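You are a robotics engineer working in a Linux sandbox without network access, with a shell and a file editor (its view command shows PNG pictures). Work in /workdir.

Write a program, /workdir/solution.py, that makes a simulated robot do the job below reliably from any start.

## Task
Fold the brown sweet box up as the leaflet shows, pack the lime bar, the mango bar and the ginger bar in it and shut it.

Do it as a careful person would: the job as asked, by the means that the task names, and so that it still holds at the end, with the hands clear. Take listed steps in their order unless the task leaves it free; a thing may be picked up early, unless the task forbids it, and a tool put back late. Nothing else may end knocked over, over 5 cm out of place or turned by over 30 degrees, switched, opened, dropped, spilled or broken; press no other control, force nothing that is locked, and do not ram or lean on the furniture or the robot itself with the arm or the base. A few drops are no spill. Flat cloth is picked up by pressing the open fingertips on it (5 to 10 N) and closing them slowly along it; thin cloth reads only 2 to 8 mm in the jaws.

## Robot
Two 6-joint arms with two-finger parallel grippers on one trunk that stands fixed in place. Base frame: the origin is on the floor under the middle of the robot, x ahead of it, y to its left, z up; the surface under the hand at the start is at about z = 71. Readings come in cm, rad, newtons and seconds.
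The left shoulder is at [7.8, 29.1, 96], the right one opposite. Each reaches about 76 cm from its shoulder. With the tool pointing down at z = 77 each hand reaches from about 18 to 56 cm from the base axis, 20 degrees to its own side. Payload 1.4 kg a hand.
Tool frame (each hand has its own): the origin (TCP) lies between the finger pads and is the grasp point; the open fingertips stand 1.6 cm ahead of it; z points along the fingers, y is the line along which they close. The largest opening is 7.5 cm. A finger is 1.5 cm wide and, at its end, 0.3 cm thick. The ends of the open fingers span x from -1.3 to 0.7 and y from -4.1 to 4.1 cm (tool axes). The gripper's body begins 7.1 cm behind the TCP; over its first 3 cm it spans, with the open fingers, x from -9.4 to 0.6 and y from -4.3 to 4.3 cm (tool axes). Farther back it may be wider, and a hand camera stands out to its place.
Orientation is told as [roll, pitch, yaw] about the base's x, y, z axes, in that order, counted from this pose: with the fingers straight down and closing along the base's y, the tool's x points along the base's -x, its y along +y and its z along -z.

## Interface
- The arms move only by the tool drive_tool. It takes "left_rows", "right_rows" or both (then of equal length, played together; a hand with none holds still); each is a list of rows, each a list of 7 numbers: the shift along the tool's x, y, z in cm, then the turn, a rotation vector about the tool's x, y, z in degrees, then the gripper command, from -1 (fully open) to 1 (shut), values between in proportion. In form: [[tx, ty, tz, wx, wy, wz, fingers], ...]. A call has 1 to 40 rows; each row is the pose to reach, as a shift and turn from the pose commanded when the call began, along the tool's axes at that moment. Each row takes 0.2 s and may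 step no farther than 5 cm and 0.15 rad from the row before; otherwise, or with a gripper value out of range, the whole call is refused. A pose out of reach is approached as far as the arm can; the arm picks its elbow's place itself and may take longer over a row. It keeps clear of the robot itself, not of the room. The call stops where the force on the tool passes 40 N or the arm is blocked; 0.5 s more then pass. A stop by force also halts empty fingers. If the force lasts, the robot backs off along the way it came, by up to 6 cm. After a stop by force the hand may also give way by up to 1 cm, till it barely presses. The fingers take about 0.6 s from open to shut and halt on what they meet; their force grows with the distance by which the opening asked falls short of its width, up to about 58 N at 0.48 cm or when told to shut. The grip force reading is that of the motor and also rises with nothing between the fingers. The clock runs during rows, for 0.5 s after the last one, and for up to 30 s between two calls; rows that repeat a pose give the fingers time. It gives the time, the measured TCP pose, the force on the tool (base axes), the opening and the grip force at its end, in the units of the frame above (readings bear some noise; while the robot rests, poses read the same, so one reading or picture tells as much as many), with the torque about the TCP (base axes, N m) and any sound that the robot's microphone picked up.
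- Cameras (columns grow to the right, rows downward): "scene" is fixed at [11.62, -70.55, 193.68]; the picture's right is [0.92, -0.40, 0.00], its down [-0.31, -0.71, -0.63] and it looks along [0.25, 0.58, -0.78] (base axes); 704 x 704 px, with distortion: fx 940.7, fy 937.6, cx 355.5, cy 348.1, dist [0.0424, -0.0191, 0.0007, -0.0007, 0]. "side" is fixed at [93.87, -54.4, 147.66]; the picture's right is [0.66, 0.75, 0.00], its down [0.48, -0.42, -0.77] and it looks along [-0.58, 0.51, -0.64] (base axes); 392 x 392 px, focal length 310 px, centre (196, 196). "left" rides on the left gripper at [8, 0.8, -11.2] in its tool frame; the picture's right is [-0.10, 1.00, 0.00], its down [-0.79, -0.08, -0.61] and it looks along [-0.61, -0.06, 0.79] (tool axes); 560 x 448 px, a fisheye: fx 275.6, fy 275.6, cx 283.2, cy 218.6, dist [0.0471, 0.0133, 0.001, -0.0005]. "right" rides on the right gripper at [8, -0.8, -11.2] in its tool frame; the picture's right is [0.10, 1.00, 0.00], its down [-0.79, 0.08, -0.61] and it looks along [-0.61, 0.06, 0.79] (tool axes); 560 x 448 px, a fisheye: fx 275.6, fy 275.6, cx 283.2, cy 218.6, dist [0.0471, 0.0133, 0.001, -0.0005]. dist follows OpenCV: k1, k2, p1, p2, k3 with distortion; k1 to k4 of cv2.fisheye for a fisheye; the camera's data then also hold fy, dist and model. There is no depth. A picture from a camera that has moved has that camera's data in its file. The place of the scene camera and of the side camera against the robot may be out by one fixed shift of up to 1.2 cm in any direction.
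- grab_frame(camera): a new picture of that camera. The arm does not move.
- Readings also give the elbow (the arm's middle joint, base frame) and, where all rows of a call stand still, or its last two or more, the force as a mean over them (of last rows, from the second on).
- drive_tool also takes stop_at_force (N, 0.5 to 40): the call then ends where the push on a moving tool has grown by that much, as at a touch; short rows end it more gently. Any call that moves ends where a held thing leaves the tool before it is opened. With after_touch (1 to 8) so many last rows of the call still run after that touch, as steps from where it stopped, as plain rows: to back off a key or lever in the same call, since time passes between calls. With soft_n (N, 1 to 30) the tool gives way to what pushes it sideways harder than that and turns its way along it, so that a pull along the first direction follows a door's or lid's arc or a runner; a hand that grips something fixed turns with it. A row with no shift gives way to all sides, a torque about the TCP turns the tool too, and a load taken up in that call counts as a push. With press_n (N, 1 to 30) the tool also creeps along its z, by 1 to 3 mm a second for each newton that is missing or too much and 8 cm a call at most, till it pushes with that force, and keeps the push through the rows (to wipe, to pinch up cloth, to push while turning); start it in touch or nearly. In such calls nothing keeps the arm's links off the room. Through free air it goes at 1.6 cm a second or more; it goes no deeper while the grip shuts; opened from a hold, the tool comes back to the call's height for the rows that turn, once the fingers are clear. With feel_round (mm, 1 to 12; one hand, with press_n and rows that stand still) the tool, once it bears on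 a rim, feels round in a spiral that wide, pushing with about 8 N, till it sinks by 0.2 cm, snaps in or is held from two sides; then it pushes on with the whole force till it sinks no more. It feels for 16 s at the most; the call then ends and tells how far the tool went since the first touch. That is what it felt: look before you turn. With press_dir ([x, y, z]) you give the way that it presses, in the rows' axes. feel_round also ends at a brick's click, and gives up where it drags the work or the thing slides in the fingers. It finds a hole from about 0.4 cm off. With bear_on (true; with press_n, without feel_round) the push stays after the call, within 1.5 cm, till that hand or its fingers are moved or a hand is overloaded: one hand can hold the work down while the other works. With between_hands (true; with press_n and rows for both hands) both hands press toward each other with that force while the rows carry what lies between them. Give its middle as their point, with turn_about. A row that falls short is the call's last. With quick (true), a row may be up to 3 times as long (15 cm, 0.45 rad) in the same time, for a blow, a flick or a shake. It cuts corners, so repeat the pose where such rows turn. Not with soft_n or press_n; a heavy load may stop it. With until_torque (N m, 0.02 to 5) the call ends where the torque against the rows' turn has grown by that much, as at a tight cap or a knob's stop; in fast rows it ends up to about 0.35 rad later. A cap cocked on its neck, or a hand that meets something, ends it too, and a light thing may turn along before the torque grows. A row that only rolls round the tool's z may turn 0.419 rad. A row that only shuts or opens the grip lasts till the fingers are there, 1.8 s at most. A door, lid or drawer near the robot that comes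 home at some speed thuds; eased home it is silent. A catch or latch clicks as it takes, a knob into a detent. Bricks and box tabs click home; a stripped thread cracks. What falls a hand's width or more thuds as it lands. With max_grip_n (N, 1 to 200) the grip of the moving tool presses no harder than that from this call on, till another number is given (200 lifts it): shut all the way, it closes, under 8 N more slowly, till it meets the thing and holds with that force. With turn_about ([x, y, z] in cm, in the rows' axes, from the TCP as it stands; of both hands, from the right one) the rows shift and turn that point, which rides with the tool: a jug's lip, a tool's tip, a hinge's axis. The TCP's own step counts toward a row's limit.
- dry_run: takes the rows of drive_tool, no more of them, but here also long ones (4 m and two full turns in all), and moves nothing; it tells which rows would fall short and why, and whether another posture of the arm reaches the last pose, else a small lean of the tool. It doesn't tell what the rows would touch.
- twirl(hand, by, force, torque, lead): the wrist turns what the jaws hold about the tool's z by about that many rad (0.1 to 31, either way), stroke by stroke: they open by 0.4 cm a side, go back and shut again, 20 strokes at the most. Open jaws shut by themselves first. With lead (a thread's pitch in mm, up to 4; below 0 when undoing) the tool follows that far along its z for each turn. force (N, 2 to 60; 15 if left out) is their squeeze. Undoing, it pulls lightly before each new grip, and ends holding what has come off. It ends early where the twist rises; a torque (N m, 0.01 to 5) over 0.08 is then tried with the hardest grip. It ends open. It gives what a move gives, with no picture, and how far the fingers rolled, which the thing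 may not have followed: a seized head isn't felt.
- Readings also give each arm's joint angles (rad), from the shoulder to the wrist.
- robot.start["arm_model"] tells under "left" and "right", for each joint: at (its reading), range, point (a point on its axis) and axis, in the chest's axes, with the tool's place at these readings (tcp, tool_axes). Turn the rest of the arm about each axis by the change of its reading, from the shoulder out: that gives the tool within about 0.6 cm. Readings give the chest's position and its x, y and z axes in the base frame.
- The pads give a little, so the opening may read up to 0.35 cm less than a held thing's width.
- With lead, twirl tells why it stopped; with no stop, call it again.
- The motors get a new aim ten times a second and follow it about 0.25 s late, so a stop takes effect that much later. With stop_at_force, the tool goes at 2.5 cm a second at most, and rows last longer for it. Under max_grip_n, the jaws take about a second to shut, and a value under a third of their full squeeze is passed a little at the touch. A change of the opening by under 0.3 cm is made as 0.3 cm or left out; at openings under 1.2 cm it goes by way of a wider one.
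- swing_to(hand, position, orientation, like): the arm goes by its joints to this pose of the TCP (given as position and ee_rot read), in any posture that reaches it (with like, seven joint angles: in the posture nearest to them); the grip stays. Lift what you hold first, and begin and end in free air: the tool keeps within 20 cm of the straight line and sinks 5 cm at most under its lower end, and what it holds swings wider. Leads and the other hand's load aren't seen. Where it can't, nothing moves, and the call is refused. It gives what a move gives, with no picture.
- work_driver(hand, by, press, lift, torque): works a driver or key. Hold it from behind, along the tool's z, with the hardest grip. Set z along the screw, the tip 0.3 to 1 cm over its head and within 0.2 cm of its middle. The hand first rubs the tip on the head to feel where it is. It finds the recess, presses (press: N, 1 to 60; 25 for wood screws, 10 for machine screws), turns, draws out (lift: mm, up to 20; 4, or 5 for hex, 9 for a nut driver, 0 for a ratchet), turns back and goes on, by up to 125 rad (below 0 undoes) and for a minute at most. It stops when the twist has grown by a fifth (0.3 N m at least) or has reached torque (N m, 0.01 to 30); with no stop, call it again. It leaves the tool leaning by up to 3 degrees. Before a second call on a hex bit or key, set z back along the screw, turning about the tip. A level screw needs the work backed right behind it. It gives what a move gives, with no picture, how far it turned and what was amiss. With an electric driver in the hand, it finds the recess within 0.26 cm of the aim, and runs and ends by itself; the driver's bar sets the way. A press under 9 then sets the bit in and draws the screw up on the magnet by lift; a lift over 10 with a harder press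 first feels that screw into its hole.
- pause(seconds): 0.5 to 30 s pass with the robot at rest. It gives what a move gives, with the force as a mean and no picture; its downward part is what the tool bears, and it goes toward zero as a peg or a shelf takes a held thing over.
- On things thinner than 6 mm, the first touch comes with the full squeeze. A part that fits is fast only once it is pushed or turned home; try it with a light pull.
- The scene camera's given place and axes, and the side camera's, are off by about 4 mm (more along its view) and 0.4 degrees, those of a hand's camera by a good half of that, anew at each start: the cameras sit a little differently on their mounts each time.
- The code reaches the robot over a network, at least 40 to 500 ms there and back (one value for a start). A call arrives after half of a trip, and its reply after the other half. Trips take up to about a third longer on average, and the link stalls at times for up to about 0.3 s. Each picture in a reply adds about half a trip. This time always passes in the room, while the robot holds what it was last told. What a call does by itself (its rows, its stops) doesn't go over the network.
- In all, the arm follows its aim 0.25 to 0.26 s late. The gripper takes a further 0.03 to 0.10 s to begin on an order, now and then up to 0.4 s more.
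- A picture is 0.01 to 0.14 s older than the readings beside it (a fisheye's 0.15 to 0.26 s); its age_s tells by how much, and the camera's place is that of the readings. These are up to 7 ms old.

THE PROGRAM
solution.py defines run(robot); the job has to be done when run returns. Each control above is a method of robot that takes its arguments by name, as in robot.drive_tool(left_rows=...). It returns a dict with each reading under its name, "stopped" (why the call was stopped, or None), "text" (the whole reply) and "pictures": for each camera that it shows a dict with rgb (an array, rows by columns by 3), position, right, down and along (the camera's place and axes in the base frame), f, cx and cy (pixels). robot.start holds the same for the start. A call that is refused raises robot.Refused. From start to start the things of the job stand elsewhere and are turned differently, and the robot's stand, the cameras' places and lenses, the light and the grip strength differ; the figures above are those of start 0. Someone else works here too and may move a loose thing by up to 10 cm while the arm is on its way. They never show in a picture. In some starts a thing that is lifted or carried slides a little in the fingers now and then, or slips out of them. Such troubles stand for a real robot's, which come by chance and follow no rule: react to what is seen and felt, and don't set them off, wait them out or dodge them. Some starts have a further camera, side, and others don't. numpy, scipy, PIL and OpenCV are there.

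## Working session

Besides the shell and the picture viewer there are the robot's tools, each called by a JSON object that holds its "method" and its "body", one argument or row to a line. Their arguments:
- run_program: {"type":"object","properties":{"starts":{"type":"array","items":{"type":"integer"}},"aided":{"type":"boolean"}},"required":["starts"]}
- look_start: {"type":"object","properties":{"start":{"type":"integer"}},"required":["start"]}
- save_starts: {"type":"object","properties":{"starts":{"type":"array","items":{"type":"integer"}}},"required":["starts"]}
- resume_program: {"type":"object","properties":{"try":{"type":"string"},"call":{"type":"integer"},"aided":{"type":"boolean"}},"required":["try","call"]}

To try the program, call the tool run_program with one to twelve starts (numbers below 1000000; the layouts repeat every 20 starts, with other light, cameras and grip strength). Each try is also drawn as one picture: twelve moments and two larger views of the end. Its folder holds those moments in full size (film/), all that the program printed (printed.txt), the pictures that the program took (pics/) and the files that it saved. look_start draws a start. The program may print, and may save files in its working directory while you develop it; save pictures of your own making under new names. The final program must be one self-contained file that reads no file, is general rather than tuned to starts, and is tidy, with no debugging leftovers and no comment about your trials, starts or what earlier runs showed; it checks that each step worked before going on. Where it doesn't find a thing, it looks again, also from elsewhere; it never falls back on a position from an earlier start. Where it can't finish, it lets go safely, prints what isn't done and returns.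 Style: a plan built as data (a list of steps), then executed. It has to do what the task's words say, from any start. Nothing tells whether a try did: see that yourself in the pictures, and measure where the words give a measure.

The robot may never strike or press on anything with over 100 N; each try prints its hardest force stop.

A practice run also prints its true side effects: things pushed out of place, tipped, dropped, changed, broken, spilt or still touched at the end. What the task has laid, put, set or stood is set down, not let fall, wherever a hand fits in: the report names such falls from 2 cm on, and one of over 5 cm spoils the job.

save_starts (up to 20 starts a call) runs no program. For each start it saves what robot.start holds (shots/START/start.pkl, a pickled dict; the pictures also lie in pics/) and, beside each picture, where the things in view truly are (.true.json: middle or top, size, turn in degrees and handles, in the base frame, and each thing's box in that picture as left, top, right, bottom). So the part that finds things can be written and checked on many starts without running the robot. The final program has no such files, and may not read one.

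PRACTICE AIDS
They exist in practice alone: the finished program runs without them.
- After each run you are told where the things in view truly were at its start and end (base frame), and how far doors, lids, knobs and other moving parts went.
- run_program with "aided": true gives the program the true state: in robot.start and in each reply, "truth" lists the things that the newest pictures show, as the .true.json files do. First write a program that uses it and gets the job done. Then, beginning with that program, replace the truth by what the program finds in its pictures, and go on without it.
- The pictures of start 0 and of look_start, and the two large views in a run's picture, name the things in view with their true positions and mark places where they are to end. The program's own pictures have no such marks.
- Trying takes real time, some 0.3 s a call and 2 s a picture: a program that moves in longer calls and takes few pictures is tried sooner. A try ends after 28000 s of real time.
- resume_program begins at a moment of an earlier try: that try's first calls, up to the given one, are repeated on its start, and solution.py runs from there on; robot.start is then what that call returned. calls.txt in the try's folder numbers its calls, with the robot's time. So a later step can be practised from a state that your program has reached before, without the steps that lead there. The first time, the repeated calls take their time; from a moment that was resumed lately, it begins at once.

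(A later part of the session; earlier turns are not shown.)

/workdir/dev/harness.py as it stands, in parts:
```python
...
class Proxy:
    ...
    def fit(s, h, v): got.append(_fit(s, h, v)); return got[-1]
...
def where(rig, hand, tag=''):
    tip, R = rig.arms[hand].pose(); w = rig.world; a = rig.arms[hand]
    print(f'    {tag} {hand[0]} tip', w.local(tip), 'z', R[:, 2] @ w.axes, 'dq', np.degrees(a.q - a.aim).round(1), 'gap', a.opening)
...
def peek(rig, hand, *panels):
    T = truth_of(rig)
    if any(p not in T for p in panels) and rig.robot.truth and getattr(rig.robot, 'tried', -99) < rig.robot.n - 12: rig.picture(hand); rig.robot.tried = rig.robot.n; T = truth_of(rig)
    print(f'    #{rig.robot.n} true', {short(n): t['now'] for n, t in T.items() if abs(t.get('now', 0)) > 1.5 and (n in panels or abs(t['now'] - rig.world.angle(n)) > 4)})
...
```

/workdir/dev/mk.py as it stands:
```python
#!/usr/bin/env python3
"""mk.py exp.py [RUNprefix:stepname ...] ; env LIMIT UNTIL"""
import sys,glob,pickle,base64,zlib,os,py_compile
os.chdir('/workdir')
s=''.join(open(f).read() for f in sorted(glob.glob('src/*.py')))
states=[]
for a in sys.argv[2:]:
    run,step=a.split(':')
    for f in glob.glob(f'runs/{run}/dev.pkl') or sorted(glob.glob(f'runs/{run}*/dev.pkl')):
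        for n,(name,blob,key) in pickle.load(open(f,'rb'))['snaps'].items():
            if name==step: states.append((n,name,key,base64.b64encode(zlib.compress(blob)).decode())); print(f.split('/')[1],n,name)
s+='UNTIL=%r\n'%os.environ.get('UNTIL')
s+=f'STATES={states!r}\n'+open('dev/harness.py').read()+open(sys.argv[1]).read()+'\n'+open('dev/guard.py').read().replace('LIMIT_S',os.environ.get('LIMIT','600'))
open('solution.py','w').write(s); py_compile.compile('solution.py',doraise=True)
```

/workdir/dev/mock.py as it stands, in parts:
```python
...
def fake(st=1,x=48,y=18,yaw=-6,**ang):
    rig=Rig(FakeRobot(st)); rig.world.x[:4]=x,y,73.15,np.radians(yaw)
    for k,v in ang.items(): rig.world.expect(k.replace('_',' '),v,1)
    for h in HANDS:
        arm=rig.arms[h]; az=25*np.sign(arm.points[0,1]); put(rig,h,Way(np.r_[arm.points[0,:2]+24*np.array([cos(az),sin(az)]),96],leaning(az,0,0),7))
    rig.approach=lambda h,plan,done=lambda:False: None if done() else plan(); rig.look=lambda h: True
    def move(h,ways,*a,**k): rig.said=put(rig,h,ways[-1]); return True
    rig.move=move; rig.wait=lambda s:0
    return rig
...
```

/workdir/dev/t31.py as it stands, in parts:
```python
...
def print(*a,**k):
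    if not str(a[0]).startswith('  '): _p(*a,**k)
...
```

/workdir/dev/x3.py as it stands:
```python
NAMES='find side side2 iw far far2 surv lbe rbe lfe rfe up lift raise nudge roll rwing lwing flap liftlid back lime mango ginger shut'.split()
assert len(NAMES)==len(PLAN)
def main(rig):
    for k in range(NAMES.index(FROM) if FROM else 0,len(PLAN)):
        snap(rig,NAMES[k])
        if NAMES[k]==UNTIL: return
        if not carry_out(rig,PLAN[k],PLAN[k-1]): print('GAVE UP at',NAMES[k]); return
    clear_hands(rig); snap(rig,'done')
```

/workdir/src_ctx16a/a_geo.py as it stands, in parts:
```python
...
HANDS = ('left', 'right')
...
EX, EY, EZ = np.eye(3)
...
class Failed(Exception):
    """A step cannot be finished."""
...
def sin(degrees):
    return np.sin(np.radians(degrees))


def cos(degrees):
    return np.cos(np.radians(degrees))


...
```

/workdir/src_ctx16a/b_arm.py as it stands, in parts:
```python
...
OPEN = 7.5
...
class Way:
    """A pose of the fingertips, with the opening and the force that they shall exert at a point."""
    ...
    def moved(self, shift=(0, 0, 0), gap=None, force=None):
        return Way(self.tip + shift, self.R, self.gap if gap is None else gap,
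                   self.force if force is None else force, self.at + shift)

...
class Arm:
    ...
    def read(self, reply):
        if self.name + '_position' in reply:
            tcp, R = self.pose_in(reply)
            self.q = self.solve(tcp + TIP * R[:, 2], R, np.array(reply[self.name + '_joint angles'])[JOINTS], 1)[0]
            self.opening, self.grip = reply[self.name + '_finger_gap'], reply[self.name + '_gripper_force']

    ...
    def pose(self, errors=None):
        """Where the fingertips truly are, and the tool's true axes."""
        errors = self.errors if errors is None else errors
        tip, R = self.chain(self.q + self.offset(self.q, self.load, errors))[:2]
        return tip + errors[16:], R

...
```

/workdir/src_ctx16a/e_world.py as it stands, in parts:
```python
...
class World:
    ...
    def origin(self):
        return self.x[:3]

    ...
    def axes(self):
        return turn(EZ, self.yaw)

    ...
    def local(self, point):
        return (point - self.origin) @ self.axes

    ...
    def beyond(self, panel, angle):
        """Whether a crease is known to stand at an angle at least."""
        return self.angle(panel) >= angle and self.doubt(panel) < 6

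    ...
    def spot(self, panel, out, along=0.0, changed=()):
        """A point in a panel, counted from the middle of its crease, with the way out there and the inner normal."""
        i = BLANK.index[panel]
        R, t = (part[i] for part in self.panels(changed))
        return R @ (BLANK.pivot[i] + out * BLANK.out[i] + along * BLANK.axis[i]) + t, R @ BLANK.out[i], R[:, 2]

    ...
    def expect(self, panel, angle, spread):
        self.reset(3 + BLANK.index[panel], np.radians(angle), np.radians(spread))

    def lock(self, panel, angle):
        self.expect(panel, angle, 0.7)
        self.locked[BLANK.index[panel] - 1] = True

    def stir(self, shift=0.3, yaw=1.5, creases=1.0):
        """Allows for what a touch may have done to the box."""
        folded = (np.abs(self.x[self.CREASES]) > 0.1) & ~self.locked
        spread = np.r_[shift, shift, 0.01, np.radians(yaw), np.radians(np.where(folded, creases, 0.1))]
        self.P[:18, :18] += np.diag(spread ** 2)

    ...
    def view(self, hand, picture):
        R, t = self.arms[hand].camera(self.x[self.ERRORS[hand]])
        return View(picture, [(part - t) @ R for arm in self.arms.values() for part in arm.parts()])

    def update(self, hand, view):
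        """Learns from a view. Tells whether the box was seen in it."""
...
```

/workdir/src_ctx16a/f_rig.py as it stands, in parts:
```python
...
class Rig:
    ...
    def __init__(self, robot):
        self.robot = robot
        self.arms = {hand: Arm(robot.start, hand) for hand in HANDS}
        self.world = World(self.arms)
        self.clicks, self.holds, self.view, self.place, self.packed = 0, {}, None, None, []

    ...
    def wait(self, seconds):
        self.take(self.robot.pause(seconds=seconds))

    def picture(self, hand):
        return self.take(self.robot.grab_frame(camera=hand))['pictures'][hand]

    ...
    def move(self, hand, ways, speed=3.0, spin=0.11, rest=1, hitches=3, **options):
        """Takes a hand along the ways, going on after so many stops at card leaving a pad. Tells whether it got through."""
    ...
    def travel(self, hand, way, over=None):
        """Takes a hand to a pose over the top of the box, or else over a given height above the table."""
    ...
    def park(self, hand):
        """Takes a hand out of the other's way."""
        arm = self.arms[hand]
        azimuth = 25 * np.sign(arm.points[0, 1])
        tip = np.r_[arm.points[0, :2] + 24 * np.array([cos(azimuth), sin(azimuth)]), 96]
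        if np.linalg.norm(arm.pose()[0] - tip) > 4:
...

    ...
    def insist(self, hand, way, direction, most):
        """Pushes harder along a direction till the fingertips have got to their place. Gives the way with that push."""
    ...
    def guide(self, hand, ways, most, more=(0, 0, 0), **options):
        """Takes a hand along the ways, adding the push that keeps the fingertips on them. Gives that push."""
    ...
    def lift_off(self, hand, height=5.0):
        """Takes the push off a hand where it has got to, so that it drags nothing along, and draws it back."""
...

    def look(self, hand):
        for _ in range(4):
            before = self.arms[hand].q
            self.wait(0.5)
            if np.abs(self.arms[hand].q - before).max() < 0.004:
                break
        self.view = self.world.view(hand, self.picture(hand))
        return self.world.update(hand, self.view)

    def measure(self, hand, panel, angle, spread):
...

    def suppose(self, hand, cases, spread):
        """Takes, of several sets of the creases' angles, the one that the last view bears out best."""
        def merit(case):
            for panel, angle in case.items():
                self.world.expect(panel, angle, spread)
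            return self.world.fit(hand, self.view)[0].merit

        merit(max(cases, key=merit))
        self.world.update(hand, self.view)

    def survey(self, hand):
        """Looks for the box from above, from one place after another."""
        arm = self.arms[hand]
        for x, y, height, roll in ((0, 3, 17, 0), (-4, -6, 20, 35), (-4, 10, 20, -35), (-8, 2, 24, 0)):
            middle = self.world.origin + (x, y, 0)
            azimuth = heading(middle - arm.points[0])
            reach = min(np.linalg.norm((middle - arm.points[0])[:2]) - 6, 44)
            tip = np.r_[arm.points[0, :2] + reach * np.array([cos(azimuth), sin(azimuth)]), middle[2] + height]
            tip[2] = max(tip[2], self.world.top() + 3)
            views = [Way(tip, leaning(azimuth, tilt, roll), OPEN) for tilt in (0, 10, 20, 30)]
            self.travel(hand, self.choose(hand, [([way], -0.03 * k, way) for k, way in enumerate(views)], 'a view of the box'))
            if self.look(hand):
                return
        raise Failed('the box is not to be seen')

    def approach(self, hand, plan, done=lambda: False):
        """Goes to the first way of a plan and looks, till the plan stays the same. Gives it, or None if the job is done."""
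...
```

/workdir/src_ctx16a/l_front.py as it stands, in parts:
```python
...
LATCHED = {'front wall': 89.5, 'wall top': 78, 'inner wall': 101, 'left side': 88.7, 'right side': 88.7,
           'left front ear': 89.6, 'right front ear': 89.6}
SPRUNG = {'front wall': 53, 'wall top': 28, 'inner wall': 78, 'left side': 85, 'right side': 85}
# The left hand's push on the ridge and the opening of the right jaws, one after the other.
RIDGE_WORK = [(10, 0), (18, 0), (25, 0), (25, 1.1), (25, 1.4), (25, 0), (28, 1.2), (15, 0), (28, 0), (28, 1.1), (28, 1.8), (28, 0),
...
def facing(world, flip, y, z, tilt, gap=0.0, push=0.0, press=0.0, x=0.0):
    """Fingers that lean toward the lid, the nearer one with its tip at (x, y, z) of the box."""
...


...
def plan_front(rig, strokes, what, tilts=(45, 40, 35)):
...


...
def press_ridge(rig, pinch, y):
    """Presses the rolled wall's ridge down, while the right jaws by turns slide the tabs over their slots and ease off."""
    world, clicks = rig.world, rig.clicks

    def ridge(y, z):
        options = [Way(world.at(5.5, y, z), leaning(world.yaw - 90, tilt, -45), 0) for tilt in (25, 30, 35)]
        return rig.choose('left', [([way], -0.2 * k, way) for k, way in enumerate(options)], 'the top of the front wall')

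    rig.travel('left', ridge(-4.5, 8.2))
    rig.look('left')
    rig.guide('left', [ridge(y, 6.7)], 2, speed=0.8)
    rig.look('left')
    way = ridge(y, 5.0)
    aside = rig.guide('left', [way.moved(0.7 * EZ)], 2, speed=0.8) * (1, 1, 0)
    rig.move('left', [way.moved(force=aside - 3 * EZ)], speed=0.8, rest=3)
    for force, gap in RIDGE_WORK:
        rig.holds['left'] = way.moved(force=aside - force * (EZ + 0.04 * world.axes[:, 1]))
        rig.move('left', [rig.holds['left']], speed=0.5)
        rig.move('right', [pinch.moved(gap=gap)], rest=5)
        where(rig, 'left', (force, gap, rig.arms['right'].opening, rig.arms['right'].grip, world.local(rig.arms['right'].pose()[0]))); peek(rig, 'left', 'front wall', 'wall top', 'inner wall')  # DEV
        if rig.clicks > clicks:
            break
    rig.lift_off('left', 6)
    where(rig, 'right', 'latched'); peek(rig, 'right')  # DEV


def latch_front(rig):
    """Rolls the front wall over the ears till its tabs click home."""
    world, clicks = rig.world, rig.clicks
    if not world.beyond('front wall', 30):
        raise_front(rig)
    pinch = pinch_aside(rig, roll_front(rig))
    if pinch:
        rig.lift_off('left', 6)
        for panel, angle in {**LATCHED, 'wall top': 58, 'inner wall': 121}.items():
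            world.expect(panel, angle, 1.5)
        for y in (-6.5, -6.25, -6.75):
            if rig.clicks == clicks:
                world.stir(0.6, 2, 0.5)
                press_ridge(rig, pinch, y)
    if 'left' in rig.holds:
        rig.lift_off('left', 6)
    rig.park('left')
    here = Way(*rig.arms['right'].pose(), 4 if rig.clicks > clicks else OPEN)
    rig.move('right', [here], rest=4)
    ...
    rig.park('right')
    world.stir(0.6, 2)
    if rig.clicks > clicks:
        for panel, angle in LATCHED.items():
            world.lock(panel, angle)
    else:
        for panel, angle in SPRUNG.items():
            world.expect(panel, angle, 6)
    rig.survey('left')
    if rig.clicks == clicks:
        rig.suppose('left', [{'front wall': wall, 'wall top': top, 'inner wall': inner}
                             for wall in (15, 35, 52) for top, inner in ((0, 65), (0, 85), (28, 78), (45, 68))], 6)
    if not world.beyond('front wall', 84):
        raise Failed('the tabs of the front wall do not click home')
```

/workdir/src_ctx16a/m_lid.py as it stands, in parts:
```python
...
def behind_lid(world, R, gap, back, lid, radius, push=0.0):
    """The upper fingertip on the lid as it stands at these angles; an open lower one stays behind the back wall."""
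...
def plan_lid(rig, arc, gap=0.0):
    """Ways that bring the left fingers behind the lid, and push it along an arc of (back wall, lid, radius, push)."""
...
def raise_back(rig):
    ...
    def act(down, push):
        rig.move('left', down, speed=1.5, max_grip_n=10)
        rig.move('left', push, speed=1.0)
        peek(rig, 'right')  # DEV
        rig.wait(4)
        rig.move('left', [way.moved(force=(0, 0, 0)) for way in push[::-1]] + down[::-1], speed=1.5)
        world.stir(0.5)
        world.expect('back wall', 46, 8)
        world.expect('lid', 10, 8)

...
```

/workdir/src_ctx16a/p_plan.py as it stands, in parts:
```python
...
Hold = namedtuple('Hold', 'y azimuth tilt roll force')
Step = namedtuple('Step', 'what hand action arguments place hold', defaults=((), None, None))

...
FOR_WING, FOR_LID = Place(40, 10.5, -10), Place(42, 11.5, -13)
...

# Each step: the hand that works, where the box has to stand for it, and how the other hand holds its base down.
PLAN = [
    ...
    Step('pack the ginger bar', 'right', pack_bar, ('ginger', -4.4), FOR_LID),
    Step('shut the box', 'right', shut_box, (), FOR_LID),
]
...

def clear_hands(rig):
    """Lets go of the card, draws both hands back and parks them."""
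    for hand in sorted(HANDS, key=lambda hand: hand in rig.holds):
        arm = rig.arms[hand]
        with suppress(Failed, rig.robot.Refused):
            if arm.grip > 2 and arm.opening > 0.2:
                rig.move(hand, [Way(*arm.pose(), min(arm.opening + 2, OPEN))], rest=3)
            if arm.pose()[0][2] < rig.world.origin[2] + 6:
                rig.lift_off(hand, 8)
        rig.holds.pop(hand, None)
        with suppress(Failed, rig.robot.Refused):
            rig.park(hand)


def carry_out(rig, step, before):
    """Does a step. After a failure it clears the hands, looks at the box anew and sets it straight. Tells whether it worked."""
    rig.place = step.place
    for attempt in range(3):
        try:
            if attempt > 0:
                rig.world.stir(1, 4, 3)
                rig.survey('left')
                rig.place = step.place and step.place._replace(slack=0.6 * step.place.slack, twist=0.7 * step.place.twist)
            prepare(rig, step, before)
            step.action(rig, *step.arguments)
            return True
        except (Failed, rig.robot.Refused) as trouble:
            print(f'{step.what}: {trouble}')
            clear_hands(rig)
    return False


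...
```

```bash
cd /workdir; cat src/n_bars.py; cat dev/t31.py
```

```text
# ---------------------------------------------------------------- the bars

BAR = np.array([9.6, 3.6, 1.7])
BAR_WEIGHT = 0.6
# A wrapper's colour, as the logarithms of red over green and of green over blue.
WRAPPERS = {'lime': (-0.46, 0.96), 'mango': (0.59, 1.32), 'ginger': (1.1, 0.36)}
CORNERS = np.array([(x, y, z) for x in (-0.5, 0.5) for y in (-0.5, 0.5) for z in (-0.5, 0.5)])


class Bar:
    """A bar that lies on its face or on its side."""

    def __init__(self, middle, yaw, size):
        self.middle, self.yaw, self.size = np.asarray(middle, float), yaw, size

    def corners(self):
        return self.middle + (CORNERS * self.size) @ turn(EZ, self.yaw).T

    def lies_like(self, other):
        return np.linalg.norm(self.middle - other.middle) < 0.8 and abs(wrap(2 * (self.yaw - other.yaw))) < 8 and self.size[1] == other.size[1]

    def fills(self, arm):
        """Whether the jaws stand as wide as the bar is."""
        return abs(arm.opening - self.size[1]) < 0.6


def wrapper_patches(rgb, name):
    """The outlines of the patches that have a wrapper's colour, the largest first."""
    red, green, blue = cv2.split(cv2.GaussianBlur(rgb.astype(np.float32), (0, 0), 0.8) + 5)
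    colour, wanted = np.dstack([np.log(red / green), np.log(green / blue)]), np.array(WRAPPERS[name])
    depth = np.maximum(colour @ wanted / (wanted @ wanted), 1)
    mask = np.linalg.norm((colour - depth[..., None] * wanted) * (1.3, 1), axis=2) < 0.45
    mask = cv2.morphologyEx(cv2.dilate(mask.astype(np.uint8), np.ones((2, 2))), cv2.MORPH_OPEN, np.ones((3, 3)))
    patches = cv2.findContours(mask, cv2.RETR_EXTERNAL, cv2.CHAIN_APPROX_NONE)[0]
    return [p[:, 0] - 0.5 for p in sorted(patches, key=cv2.contourArea, reverse=True)[:6] if cv2.contourArea(p) > 40]


def fit_bar(outline, eye, size, table, in_sight):
    """The bar whose shadow, cast from the camera on the outline's plane, matches it. Gives the misfit too."""
    (x, y), (a, b), yaw = cv2.minAreaRect(outline[:, :2].astype(np.float32))
    around = np.array([(cos(angle), sin(angle)) for angle in (yaw + np.add.outer([0, 90, 180, 270], [-12, 0, 12])).ravel()])
    distance = np.linalg.norm(outline.mean(0) - eye)
    reach, weight = (outline[:, :2] @ around.T).max(0) + 0.003 * distance, np.ones(len(around))

    def spans(v):
        rays = Bar(v[:3], 10 * v[3], size).corners() - eye
        return (eye + rays * (outline[0, 2] - eye[2]) / rays[:, 2:])[:, :2] @ around.T

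    def misfit(v):
        over = spans(v).max(0) - reach
        return np.r_[over * np.where(over > 0, weight, 1), 0.03 * distance * (v[2] - size[2] / 2 - table - 0.6)]

    v = np.array([x, y, table + 0.6 + size[2] / 2, (yaw + 90 * (a < b)) / 10])
    for _ in range(3):
        weight = np.where(in_sight(Bar(v[:3], 10 * v[3], size).corners()), 1, 0.02)[spans(v).argmax(0)]
        v = least_squares(misfit, v).x
    return np.sqrt((misfit(v) ** 2).sum() / weight.sum()) + (weight.mean() < 0.5), Bar(v[:3], 10 * v[3], size)


def see_bar(rig, name):
    """Where the right hand's newest picture shows a bar, or None."""
    world, arm = rig.world, rig.arms['right']
    view, (R, eye) = rig.view, arm.camera(arm.errors)
    table, (panel_R, panel_t) = world.origin[2] - HALF_CARD, world.panels()

    def in_sight(points):
        hidden = BLANK.depth(R.T @ panel_R, (panel_t - eye) @ R, (points - eye) @ R, 0)[0] > 0.5
        return (view.read(view.open, view.project((points - eye) @ R)) > 0.9) & ~hidden

    rays = [view.rays(patch) @ R.T for patch in wrapper_patches(view.picture['rgb'], name)]
    patches = [eye + ray * (table + 2 - eye[2]) / ray[:, 2:] for ray in rays if ray[:, 2].max() < -0.2]
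    fits = []
    for patch in patches[:3]:
        near = [other for other in patches if np.linalg.norm(other - patch.mean(0), axis=1).max() < 10]
        for outline in [patch] + [np.vstack(near)] * (len(near) > 1):
            for size, doubt in ((BAR, 0), (BAR[[0, 2, 1]], 0.05)):
                misfit, bar = fit_bar(outline, eye, size, table, in_sight)
                if -0.7 < bar.middle[2] - size[2] / 2 - table < 2.7:
                    fits.append((misfit + doubt, bar))
    misfit, bar = min(fits, key=lambda fit: fit[0], default=(1, None))
    rig.misfit = misfit  # DEV
    return bar if misfit < 0.3 else None


def find_bar(rig, name):
    """Looks for a bar from where the hand is, and then from one place after another."""
    world, arm = rig.world, rig.arms['right']
    for place in (None, (46, -16), world.at(0, -8, 0)[:2], (53, -22), (38, -12), (42, -28)):
        if place is not None:
            tip = np.r_[place, world.origin[2] + 12]
            views = [Way(tip, leaning(azimuth, tilt, 0), OPEN) for tilt in (12, 22) for azimuth in (70, 45)]
            rig.travel('right', rig.choose('right', [([way], -0.02 * k, way) for k, way in enumerate(views)], 'a view of the bars'), 8)
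        rig.look('right')
        bar = see_bar(rig, name)
        if bar is not None:
            return bar
    raise Failed(f'the {name} bar is not to be seen')


def is_packed(world, bar):
    """Whether a bar lies on the base, clear of where the wings and the lid's flap come down."""
    x, y, z = world.local(bar.corners()).T
    return np.abs(x).max() < 6.75 and y.min() > -5.3 and y.max() < 7 and z.min() < 0.95


def round_bar(world, bar, tilt, aslant, gap):
    """Fingers on both sides of a bar, leaning along it toward the lid and aslant away from the robot."""
    azimuth = world.yaw + 90 + wrap(2 * (bar.yaw - world.yaw - 90)) / 2
    R = turn(turn(EZ, azimuth)[:, 0], -aslant) @ leaning(azimuth, tilt, 0)
    return Way(bar.middle + (bar.size[2] / 2 - 0.95 + 1.3 * sin(aslant)) * EZ, R, gap)


def pick_bar(rig, name, bar):
    """Takes a bar up gently. Gives it as it lay and the grasp, or None if the fingers do not hold it."""
    world, arm = rig.world, rig.arms['right']
    for _ in range(4):
        room = 0.8 if np.abs(world.local(bar.middle)[:2]).max() < 7 else 2.0
        options = []
        for tilt in (24, 30, 15):
            for aslant in (0, 5, 10, 15, 20):
                grasp = round_bar(world, bar, tilt, aslant, bar.size[1] + room)
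                if grasp.clearance(world.rims()) > 0.1:
                    options.append(([grasp, grasp.moved(7 * EZ)], -0.015 * aslant - 0.002 * abs(tilt - 24), grasp))
        grasp = rig.choose('right', options, f'the {name} bar')
        rig.travel('right', grasp.moved(6 * EZ), over=8)
        before, bar = bar, find_bar(rig, name)
        if bar.lies_like(before) and np.linalg.norm(rig.here('right').tip - grasp.tip) < 6.5:
            break
    else:
        return None
    grasp = grasp.moved(bar.middle - before.middle)
    print('    bar', name, bar.middle, round(bar.yaw), bar.size, round(rig.misfit, 2), truth_of(rig).get(name + ' bar', {}).get('centre'))  # DEV
    rig.move('right', [grasp.moved(2 * EZ), grasp], speed=1.5, rest=2, max_grip_n=5)
    rig.move('right', [grasp.moved(gap=0)], rest=9)
    where(rig, 'right', 'grip'); print(arm.grip)  # DEV
    high = grasp.moved((world.origin[2] + 5.7 + bar.size[2] / 2 - bar.middle[2]) * EZ, 0, BAR_WEIGHT * EZ)
    if bar.fills(arm) and rig.move('right', [high], speed=1.5, hitches=0) and bar.fills(arm):
        return bar, grasp
    rig.move('right', [Way(*arm.pose(), bar.size[1] + room)], rest=3)
    rig.move('right', [high.moved(gap=bar.size[1] + room, force=(0, 0, 0))], speed=1.5)
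    return None


def plan_laying(rig, bar, x):
    world, options = rig.world, []
    for tilt in (24, 30, 36):
        laid = round_bar(world, Bar(world.at(x, 0.9, HALF_CARD + bar.size[2] / 2), world.yaw + 90, bar.size), tilt, 0, 0)
        options.append(([laid, laid.moved(5.6 * EZ)], -0.002 * tilt, laid))
    return rig.choose('right', options, 'the inside of the box')


def set_bar_down(rig, bar, laid):
    """Lowers the held bar to a place, lets it go and draws the fingers up."""
    arm, more = rig.arms['right'], np.zeros(3)
    if bar.fills(arm):
        rig.move('right', [laid.moved(5.6 * EZ, 0, BAR_WEIGHT * EZ)], speed=1.5, hitches=0)
        more = rig.guide('right', [laid.moved(2.2 * EZ, 0, BAR_WEIGHT * EZ)], 1.5, speed=1.5, hitches=0) * (1, 1, 0)
    if bar.fills(arm):
        rig.move('right', [laid.moved(-0.1 * EZ, 0, more - 0.5 * EZ)], speed=0.7, rest=2, hitches=0)
        where(rig, 'right', 'laid')  # DEV
    here = Way(*arm.pose(), bar.size[1] + 0.5, more)
    rig.move('right', [here], rest=4)
    rig.move('right', [here.moved((laid.tip[2] + height - here.tip[2]) * EZ) for height in (2, 7)], speed=1.2)


def lay_bar(rig, bar, grasp, x):
    """Carries the held bar low over the front wall and lays it in the box, or else back where it lay."""
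    arm = rig.arms['right']
    arm.carried = CORNERS * (11, 4.2, 2.6) @ turn(EY, 24).T
    try:
        laid = plan_laying(rig, bar, x)
        for _ in range(3):
            held = rig.move('right', [laid.moved(5.6 * EZ, force=BAR_WEIGHT * EZ)], speed=2.0, hitches=0)
            rig.look('right')
            before, laid = laid, plan_laying(rig, bar, x)
            if not held or np.linalg.norm(laid.tip - before.tip) < 1.5:
                break
    except Failed:
        laid = grasp
        raise
    finally:
        arm.carried = None
        set_bar_down(rig, bar, laid)
        rig.world.stir(0.15, 0.7)


def pack_bar(rig, name, x):
    """Packs a bar at an x of the box, or farther to the left where the one before needs the room."""
    x = np.clip(min([x] + [other - 4.35 for other in rig.packed]), x - 0.6, x)
    for _ in range(5):
        bar = find_bar(rig, name)
        print('    seen', name, rig.world.local(bar.middle), round(wrap(bar.yaw - rig.world.yaw)), round(rig.misfit, 2), truth_of(rig).get(name + ' bar', {}).get('centre'))  # DEV
        if is_packed(rig.world, bar):
            rig.packed.append(rig.world.local(bar.middle)[0])
            return
        held = pick_bar(rig, name, bar)
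        if held:
            lay_bar(rig, *held, x)
    raise Failed(f'the {name} bar is not in the box')
# dry run of the whole plan: real Rig.move/track against a perfect kinematic robot, looks are faked
exec(open('/workdir/dev/lib.py').read())
def where(*a): pass
peek=tell=where
def truth_of(r): return {}
class R0:
    class Refused(Exception): pass
    def __init__(s,st): s.start=load_start(st); s.n=0; s.t=0
    def pause(s,seconds): s.t+=seconds; return {}
def dry(st,x,y,yaw,noise=0):
    rig=Rig(R0(st)); w=rig.world; w.x[:4]=x,y,73.15,np.radians(yaw); w.placed=True; rig.misfit=0
    def send(arm,rows,options):
        rig.robot.n+=1; rig.robot.t+=0.2*len(rows)+0.7
        last=arm.chain(arm.command)[:2]
        for r in rows:
            p=arm.chain(r[0])[:2]
            assert np.linalg.norm(p[0]-TIP*p[1][:,2]-last[0]+TIP*last[1][:,2])<5 and np.linalg.norm(log_rot(p[1]@last[1].T))<0.15
            last=p
        arm.command,arm.gap,arm.aim,arm.load=rows[-1]; arm.q=arm.aim.copy(); arm.opening=max(arm.gap,rig.width if arm.name=='right' else 0); arm.grip=20 if arm.gap<5 else 0
        if arm.name=='right' and arm.gap==1.4: rig.clicks+=2
        return {'stopped':None}
    rig.send=send; rig.width=0
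    def look(h):
        rig.robot.t+=1
        for k in range(4,18): w.reset(k,w.x[k],0.01)
        return True
    rig.look=look
    bars={n:Bar((x,-11,74.7),-91,BAR) for n,x in (('lime',42),('mango',50),('ginger',58))}
    globals()['find_bar']=lambda r,n: bars[n]
    def lb(r,bar,grasp,x): LB(r,bar,grasp,x); bar.middle=w.at(x,0.9,1); bar.yaw=w.yaw+90
    globals()['lay_bar']=lb
    for k,step in enumerate(PLAN[1:],1):
        rig.width=1.0 if step.action is latch_front else 3.6 if step.action is pack_bar else 0
        t=rig.robot.t; ok=carry_out(rig,step,PLAN[k-1])
        print(f'{step.what} {ok} {rig.robot.t-t:.0f}s box {w.origin[:2].round(1)} {w.yaw:.0f}')
        if not ok: break
    clear_hands(rig); print(rig.robot.n,rig.robot.t)
LB=lay_bar; PRY=pry
def pry(r,p,goal,t): return min(goal,PRY(r,p,goal,t)+20)
import builtins
_p=print
def print(*a,**k):
    if not str(a[0]).startswith('  '): _p(*a,**k)
if __name__=='__main__': dry(1,48,18,-6)
```

```bash
cd /workdir; cp -r src src_ctx17_start; cat > src/o_shut.py <<'EOF'


# ---------------------------------------------------------------- shutting the box

SHUT = {'back wall': 87.5, 'lid': 94, 'lid flap': 86}
AJAR = {'back wall': 85, 'lid': 82, 'lid flap': 93}
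GAPING = [{'back wall': back, 'lid': lid, 'lid flap': 58} for back, lid in ((52, 44), (52, 20))]
# The lid, its flap, how far down the flap the fingertip lies, the jaws' spare width, and the pushes on flap and lid.
TUCKING = [(60, 66, 2.2, 1.2, 0.5, 0), (60, 80, 2.2, 1.2, 1.5, 0), (60, 92, 2.3, 0.9, 2.2, 0), (61, 102, 2.4, 0.6, 2.6, 0),
           (63, 108, 2.6, 0, 2.6, 0.5), (67, 108, 2.6, 0, 2.6, 1), (71, 108, 2.6, 0, 2.6, 1.3), (75, 108, 2.6, 0, 2.6, 1.5),
           (78, 106, 2.6, 0, 2.4, 1.5), (83, 97, 1.5, -1.1, 1.5, 2)]


def astride(world, R, lid, flap, radius, spare, push=0.0, press=0.0):
    """One fingertip on the outer face of the lid's flap, and the other one on the lid or over it."""
    point, _, normal = world.spot('lid flap', radius, changed={'back wall': 88, 'lid': lid, 'lid flap': flap})
    closing = R[:, 1] * np.sign(R[2, 1])
    gap = 2.7 / (closing @ world.axes @ (0, sin(17), cos(17))) + spare
    return Way(point - 0.2 * normal + gap / 2 * closing, R, gap, push * world.axes[:, 1] - press * EZ)


def lower_lid(rig):
    """The left hand pushes the lid well over, while the right one keeps the box from sliding. Gives both tools' axes."""
    world = rig.world
    arc = [(58, 5, 11.5, 0.6), (72, 8, 10, 1.2), (86, 20, 8, 2.5), (90, 35, 5.8, 3.5), (90, 50, 4.9, 3.8), (90, 60, 4.9, 3.8)]

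    def strokes(flip, tilt):
        return [[facing(world, flip, y, z, tilt) for y, z in ((-10, 6), (-7.7, 3.5), (-11, 4), (-11, 13), (-5, 6))]]

    rig.travel('right', plan_front(rig, strokes, 'the front wall')[0][0], over=8)
    fence, = rig.approach('right', lambda: plan_front(rig, strokes, 'the front wall'))
    rig.move('right', fence[1:2], speed=1.0, max_grip_n=10)
    down, lower = rig.approach('left', lambda: plan_lid(rig, arc, OPEN))
    rig.move('left', down, speed=1.5)
    rig.move('left', lower[:-1], speed=1.0)
    rig.guide('left', lower[-1:], 4, speed=0.8)
    rig.guide('left', [behind_lid(world, lower[0].R, OPEN, 89, 60, 9, 2.8)], 3, speed=0.8)
    rig.move('right', fence[2:4], speed=1.5)
    world.stir(0.3, 1)
    world.expect('back wall', 89, 1)
    world.expect('lid', 60, 6)
    rig.look('right')
    return lower[0].R, fence[0].R


def tuck_in(rig):
    """The right hand folds the flap in and brings it down behind the front wall, while the left one backs the box up.

    Tells whether the flap has gone in. The left hand then holds the lid down.
    """
    world = rig.world
    left_R, right_R = lower_lid(rig)
    left, right = np.zeros((2, 3))
    rig.move('right', [astride(world, right_R, 56, world.angle('lid flap') - 25, 2.2, 1.2)], speed=1.2)
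    for *pose, push, press in TUCKING:
        way, backing = astride(world, right_R, *pose, push, press), behind_lid(world, left_R, OPEN, 89, 60, 9, 2.4 - press)
        right = rig.guide('right', [way], 4, right, speed=0.7)
        left = rig.guide('left', [backing.moved(force=backing.force - 0.6 * push * world.axes[:, 1])], 4, left, speed=0.7)
    inside = (rig.arms['right'].pose()[0] - way.tip)[2] < 0.9
    if inside:
        rig.guide('left', [behind_lid(world, left_R, OPEN, 88, 82, 9, 3)], 2, speed=0.7)
    here = Way(*rig.arms['right'].pose(), way.gap)
    rig.move('right', [here.moved(-height * here.R[:, 2]) for height in (1, 5)], speed=1.0)
    world.stir(0.4, 1.5)
    for panel, angle in AJAR.items():
        world.expect(panel, angle, 3)
    return inside


def press_lid(rig):
    """Presses the lid home by its front edge."""
    world = rig.world

    def strokes(flip, tilt):
        _, y, z = world.local(world.spot('lid', 11.8)[0])
        return [[facing(world, flip, y, z + 2.5, tilt), facing(world, flip, -4.4, 4.95, tilt, press=3)]]

    ways, = rig.approach('right', lambda: plan_front(rig, strokes, 'the lid'))
    rig.move('right', ways, speed=0.8, max_grip_n=10)
    clear_hand(rig, 'left')
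    rig.insist('right', ways[-1], -EZ, 12)
    where(rig, 'right', 'pressed'); peek(rig, 'right')  # DEV
    rig.wait(4)
    rig.lift_off('right', 7)


def check_lid(rig):
    """Lets the lid go and looks where it comes to rest. Gives the angle by which it has turned from flat."""
    world = rig.world
    world.stir(0.3, 1)
    for panel, angle in GAPING[0].items():
        world.expect(panel, angle, 6)
    clear_hand(rig, 'left')
    rig.wait(3)
    rig.survey('right', [SHUT, AJAR] + GAPING)
    return world.angle('back wall') + world.angle('lid')


def shut_box(rig):
    turned = check_lid(rig) if rig.attempt > 0 else 0
    for _ in range(4):
        if turned > 160 or tuck_in(rig):
            press_lid(rig)
        turned = check_lid(rig)
        if turned > 175:
            return
    raise Failed('the lid does not stay shut')
EOF
python3 - <<'EOF'
import re
p='/workdir/src/f_rig.py'; s=open(p).read()
s=s.replace('''    def look(self, hand):
        for _ in range(4):
            before = self.arms[hand].q
            self.wait(0.5)
            if np.abs(self.arms[hand].q - before).max() < 0.004:
                break
        self.view = self.world.view(hand, self.picture(hand))
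        return self.world.update(hand, self.view)
''','''    def look(self, hand, cases=()):
        """Learns from a new picture, beginning with the case, of several sets of creases' angles, that it bears out best."""
        def merit(case):
            for panel, angle in case.items():
                self.world.expect(panel, angle, 5)
            return self.world.fit(hand, self.view)[0].merit

        for _ in range(4):
            before = self.arms[hand].q
            self.wait(0.5)
            if np.abs(self.arms[hand].q - before).max() < 0.004:
                break
        self.view = self.world.view(hand, self.picture(hand))
        if cases:
            print('    cases', [round(merit(case)) for case in cases])  # DEV
            merit(max(cases, key=merit))
        return self.world.update(hand, self.view)
''')
a=s.index('    def suppose('); b=s.index('    def survey(')
s=s[:a]+s[b:]
s=s.replace('def survey(self, hand):','def survey(self, hand, cases=()):').replace('''            if self.look(hand):
                return
        raise Failed('the box is not to be seen')''','''            if self.look(hand, cases):
                return
        raise Failed('the box is not to be seen')''')
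s=s.replace("self.clicks, self.holds, self.view, self.place, self.packed = 0, {}, None, None, []","self.clicks, self.holds, self.view, self.place, self.attempt, self.packed = 0, {}, None, None, 0, []")
s+='''

def clear_hand(rig, hand):
    """Lets go of the card, draws a hand back and parks it."""
    arm = rig.arms[hand]
    with suppress(Failed, rig.robot.Refused):
        if arm.grip > 2 and arm.opening > 0.2:
            rig.move(hand, [Way(*arm.pose(), min(arm.opening + 2, OPEN))], rest=3)
        if arm.pose()[0][2] < rig.world.origin[2] + 7:
            rig.lift_off(hand, 8)
    rig.holds.pop(hand, None)
    with suppress(Failed, rig.robot.Refused):
        rig.park(hand)
'''
open(p,'w').write(s)
p='/workdir/src/p_plan.py'; s=open(p).read()
a=s.index('def clear_hands'); b=s.index('def carry_out')
s=s[:a]+'''def clear_hands(rig):
    for hand in sorted(HANDS, key=lambda hand: hand in rig.holds):
        clear_hand(rig, hand)


'''+s[b:]
s=s.replace('''    for attempt in range(3):
        try:
            if attempt > 0:''','''    for rig.attempt in range(3):
        try:
            if rig.attempt > 0:''')
open(p,'w').write(s)
p='/workdir/src/l_front.py'; s=open(p).read()
a=s.index("    if rig.clicks > clicks:\n        for panel, angle in LATCHED"); 
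s=s[:a]+'''    if rig.clicks > clicks:
        for panel, angle in LATCHED.items():
            world.lock(panel, angle)
    rig.survey('left', () if rig.clicks > clicks else SPRUNG)
    if not world.beyond('front wall', 84):
        raise Failed('the tabs of the front wall do not click home')
'''
s=s.replace("SPRUNG = {'front wall': 53, 'wall top': 28, 'inner wall': 78, 'left side': 85, 'right side': 85}\n","""SPRUNG = [{'front wall': wall, 'wall top': top, 'inner wall': inner, 'left side': 85, 'right side': 85}
          for wall in (15, 35, 52) for top, inner in ((0, 65), (0, 85), (28, 78), (45, 68))]
""")
open(p,'w').write(s)
p='/workdir/src/m_lid.py'; s=open(p).read()
s=s.replace("world.expect('lid', 10, 8)","world.expect('lid', 2, 5)")
open(p,'w').write(s)
EOF
grep -n "suppose\|SPRUNG" src/*.py; for s in 1 5 7 8 10 13 15 16 17; do echo -n "$s: "; sed -n '/^== back/,/^== lime/p' runs/074_start$s/out.txt | tail -2 | head -1 | cut -c1-200; done
```

```text
src/l_front.py:7:SPRUNG = [{'front wall': wall, 'wall top': top, 'inner wall': inner, 'left side': 85, 'right side': 85}
src/l_front.py:247:    rig.survey('left', () if rig.clicks > clicks else SPRUNG)
1:   #1241 l 0.85/48 box 43.5 10.8 -13 err(-1.5 -0.1 -0.0 1 t0) bw 44/44
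5:   #1021 l 0.86/50 box 42.3 10.8 -14 err(0.0 -0.2 -0.2 0 t0) bw 43/44
7:   #1045 l 0.85/47 box 42.3 9.8 -14 err(-0.4 0.6 0.2 -0 t0) bw 44/44
8:   #925 l 0.86/48 box 42.0 10.6 -14 err(-0.5 -0.2 -0.1 -0 t0) iw 102/98 bw 44/44
10:   #983 l 0.86/51 box 41.9 11.4 -13 err(0.4 0.1 -0.2 0 t0) lbe 81/85 iw 102/97 bw 44/44
13:   #962 l 0.82/50 box 43.2 10.9 -13 err(0.5 -0.0 -0.4 1 t0) bw 44/44
15:    #1063  head pan, tilt=[0.115, 1.031]
16:   #967 l 0.78/49 box 43.3 11.1 -13 err(0.6 0.5 -0.1 -1 t0) bw 44/44
17:   #1031 l 0.86/50 box 42.9 10.7 -14 err(0.8 1.2 -0.3 0 t0) iw 102/98 bw 44/44
```

```bash
cd /workdir; python3 - <<'EOF'
def sub(p,*pairs):
    p='/workdir/src/'+p; s=open(p).read()
    for a,b in pairs:
        assert s.count(a)==1,(p,a,s.count(a))
        s=s.replace(a,b)
    open(p,'w').write(s)
open('/workdir/dev/ed.py','w').write('''def sub(p,*pairs):
    p='/workdir/src/'+p; s=open(p).read()
    for a,b in pairs:
        assert s.count(a)==1,(p,a,s.count(a))
        s=s.replace(a,b)
    open(p,'w').write(s)
''')
sub('e_world.py',('''    def lock(self, panel, angle):''','''    def assume(self, case, spread):
        for panel, angle in case.items():
            self.expect(panel, angle, spread)

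    def lock(self, panel, angle):'''))
sub('f_rig.py',('''            for panel, angle in case.items():
                self.world.expect(panel, angle, 5)
''','''            self.world.assume(case, 5)
'''),("self.place, self.attempt, self.packed = 0, {}, None, None, 0, []","self.place, self.packed = 0, {}, None, None, []"),
('''        """Looks for the box from above, from one place after another."""''','''        """Looks for the box from above, from one place after another. The first of the cases is the tallest."""'''),
('''            middle = self.world.origin + (x, y, 0)
''','''            self.world.assume(cases[0] if cases else {}, 5)
            middle = self.world.origin + (x, y, 0)
'''))
sub('p_plan.py',("for rig.attempt in range(3):","for attempt in range(3):"),("if rig.attempt > 0:","if attempt > 0:"),
("                rig.survey('left')\n","                rig.survey('left', step.cases)\n"),
("'what hand action arguments place hold', defaults=((), None, None))","'what hand action arguments place hold cases', defaults=((), None, None, ()))"),
("shut_box, (), FOR_LID),","shut_box, (), FOR_LID, cases=LID_CASES),"),
("# Each step: the hand that works, where the box has to stand for it, and how the other hand holds its base down.","# Each step: the hand that works, where the box has to stand for it, how the other hand holds its base down,\n# and how the creases may stand after a failure."))
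sub('l_front.py',("for wall in (15, 35, 52)","for wall in (52, 35, 15)"),('''        for panel, angle in {**LATCHED, 'wall top': 58, 'inner wall': 121}.items():
            world.expect(panel, angle, 1.5)
''','''        world.assume({**LATCHED, 'wall top': 58, 'inner wall': 121}, 1.5)
'''))
s=open('/workdir/src/o_shut.py').read()
a=s.index('def check_lid')
s=s[:a]+'''def shut_box(rig):
    world = rig.world

    def turned():
        return world.angle('back wall') + world.angle('lid')

    for _ in range(4):
        if turned() > 160 or tuck_in(rig):
            press_lid(rig)
        world.stir(0.3, 1)
        world.assume(LID_CASES[0], 5)
        clear_hand(rig, 'left')
        rig.wait(3)
        rig.survey('right', LID_CASES)
        if turned() > 175:
            return
    raise Failed('the lid does not stay shut')
'''
s=s.replace("GAPING = [{'back wall': back, 'lid': lid, 'lid flap': 58} for back, lid in ((52, 44), (52, 20))]","LID_CASES = [{'back wall': 52, 'lid': lid, 'lid flap': 58} for lid in (44, 22, 2)] + [AJAR, SHUT]")
s=s.replace('''    for panel, angle in AJAR.items():
        world.expect(panel, angle, 3)
''','''    world.assume(AJAR, 3)
''')
open('/workdir/src/o_shut.py','w').write(s)
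EOF
python3 dev/t31.py | tail -8; LIMIT=900 dev/mk.py dev/x3.py 074:shut
```

```text
fold the left side up True 130s box [45.2 17.5] -6
press the left side over True 53s box [40.5 17.5] -10
start the crease of the inner wall True 39s box [40.5 17.5] -10
fold the right side up True 115s box [40.5 17.5] -10
press the right side over True 37s box [40.5 17.5] -10
074_start1 1310 shut
074_start10 1062 shut
074_start15 1144 shut
074_start16 1053 shut
074_start17 1165 shut
074_start5 1091 shut
074_start7 1134 shut
074_start8 1002 shutTraceback (most recent call last):
  File "/workdir/dev/t31.py", line 44, in <module>
    if __name__=='__main__': dry(1,48,18,-6)
                             ~~~^^^^^^^^^^^^
  File "/workdir/dev/t31.py", line 34, in dry
    t=rig.robot.t; ok=carry_out(rig,step,PLAN[k-1])
                      ~~~~~~~~~^^^^^^^^^^^^^^^^^^^^
  File "/workdir/src/p_plan.py", line 82, in carry_out
    step.action(rig, *step.arguments)
    ~~~~~~~~~~~^^^^^^^^^^^^^^^^^^^^^^
  File "/workdir/src/f_rig.py", line 223, in survey
    if self.look(hand, cases):
       ~~~~~~~~~^^^^^^^^^^^^^
TypeError: dry.<locals>.look() takes 1 positional argument but 2 were given
```

```bash
cd /workdir; sed -i 's/    def look(h):/    def look(h,cases=()):\n        if cases: w.assume(cases[-1],1)/' dev/t31.py; sed -i 's/rig.look=lambda h: True/rig.look=lambda h,c=(): True/' dev/mock.py; python3 dev/t31.py | tail -8; LIMIT=900 dev/mk.py dev/x3.py 074:shut >/dev/null
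```

```text
20
pack the lime bar True 36s box [42.  11.5] -13
20
pack the mango bar True 24s box [42.  11.5] -13
20
pack the ginger bar True 25s box [42.  11.5] -13
shut the box True 86s box [42.  11.5] -13
503 1370.6999999999973
```

{"method": "resume_program", "body": {
  "try": "074_start10",
  "call": 1062,
  "aided": true
}}

```text
start 10: the program ran to its end; ended at 2193 s after 82 calls; force stops 1, the hardest at 40 N; side effects: none; picture: runs/075_start10/film.png
truly, at the start (base frame, cm): brown sweet box middle [46.0, 16.8, 73.1], turned -2.0 degrees; lime bar middle [40.3, -12.1, 74.7], turned -85.0 degrees; brown sweet box inside top [46.0, 17.0, 73.3], turned -2.0 degrees; mango bar middle [48.3, -11.4, 74.7], turned -85.0 degrees; ginger bar middle [56.3, -10.7, 74.7], turned -85.0 degrees; brown sweet box left side middle [35.5, 17.1, 73.1], turned to -0.0 degrees (shut 90.0, open 0.0); brown sweet box left front ear middle [35.2, 7.4, 73.1], turned to -0.0 degrees (shut 90.0, open 0.0); brown sweet box left back ear middle [35.7, 26.6, 73.1], turned to 0.0 degrees (shut 90.0, open 0.0); brown sweet box front wall middle [45.7, 7.3, 73.1], turned to -0.0 degrees (shut 90.0, open 0.0); brown sweet box back wall middle [46.2, 26.4, 73.1], turned to -0.0 degrees (shut 90.0, open 0.0); brown sweet box wall top middle [45.6, 4.6, 73.1], turned to -0.0 degrees (shut 90.0, open 0.0); brown sweet box inner wall middle [45.6, 2.0, 73.1], turned to 0.0 degrees (shut 90.0, open 0.0); brown sweet box left lid wing middle [37.0, 35.9, 73.1], turned to 0.0 degrees (shut 90.0, open 0.0); brown sweet box right side middle [56.5, 16.6, 73.1], turned to -0.0 degrees (shut 90.0, open 0.0); brown sweet box lid middle [46.5, 35.4, 73.1], turned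 to 0.0 degrees (shut 90.0, open 0.0); brown sweet box right front ear middle [56.2, 6.8, 73.1], turned to -0.0 degrees (shut 90.0, open 0.0)
truly, at the end (base frame, cm): brown sweet box middle [41.6, 11.2, 73.1], turned -13.0 degrees; lime bar middle [45.8, 10.7, 74.1], turned -103.0 degrees; brown sweet box inside top [41.6, 11.4, 73.3], turned -13.0 degrees; mango bar middle [41.6, 11.8, 74.1], turned -101.0 degrees; ginger bar middle [37.2, 13.0, 74.1], turned -101.0 degrees; wooden tray middle [28.0, -41.5, 74.1], turned 0.0 degrees; brown sweet box left back ear middle [37.7, 19.1, 75.5], turned to 89.4 degrees (shut 90.0, open 0.0); brown sweet box back wall middle [43.2, 18.3, 75.5], turned to 87.5 degrees (shut 90.0, open 0.0); brown sweet box left lid wing middle [34.3, 13.3, 75.8], turned to 95.1 degrees (shut 90.0, open 0.0); brown sweet box left side middle [33.6, 13.0, 75.5], turned to 89.6 degrees (shut 90.0, open 0.0); brown sweet box lid middle [41.7, 11.9, 77.6], turned to 94.7 degrees (shut 90.0, open 0.0); brown sweet box right back ear middle [48.4, 16.7, 75.5], turned to 89.5 degrees (shut 90.0, open 0.0); brown sweet box left front ear middle [34.9, 5.7, 75.5], turned to 89.6 degrees (shut 90.0, open 0.0); brown sweet box wall top middle [40.0, 4.5, 77.9], turned to 81.7 degrees (shut 90.0, open 0.0); sweets board middle [48.3, -11.4, 73.4], turned -85.0 degrees; brown sweet box right lid wing middle [49.1, 10.0, 75.8], turned to 92.0 degrees (shut 90.0, open 0.0)
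truly, parts that move: brown sweet box left side turns from 90 (shut) to 0 (open) degrees: -0 at the start, -0 to 150.8 on the way, 89.6 at the end; brown sweet box left front ear turns from 90 (shut) to 0 (open) degrees: -0 at the start, -44.4 to 148.5 on the way, 89.6 at the end; brown sweet box left back ear turns from 90 (shut) to 0 (open) degrees: 0 at the start, -44.4 to 140.2 on the way, 89.4 at the end; brown sweet box front wall turns from 90 (shut) to 0 (open) degrees: -0 at the start, -0.3 to 90.6 on the way, 89.5 at the end; brown sweet box back wall turns from 90 (shut) to 0 (open) degrees: -0 at the start, -5.6 to 90.6 on the way, 87.5 at the end; brown sweet box wall top turns from 90 (shut) to 0 (open) degrees: -0 at the start, -0.4 to 83.4 on the way, 81.7 at the end; brown sweet box inner wall turns from 90 (shut) to 0 (open) degrees: 0 at the start, 0 to 135.6 on the way, 97.5 at the end; brown sweet box left lid wing turns from 90 (shut) to 0 (open) degrees: 0 at the start, 0 to 163.9 on the way, 95.1 at the end
real s 287 cpu 61
```

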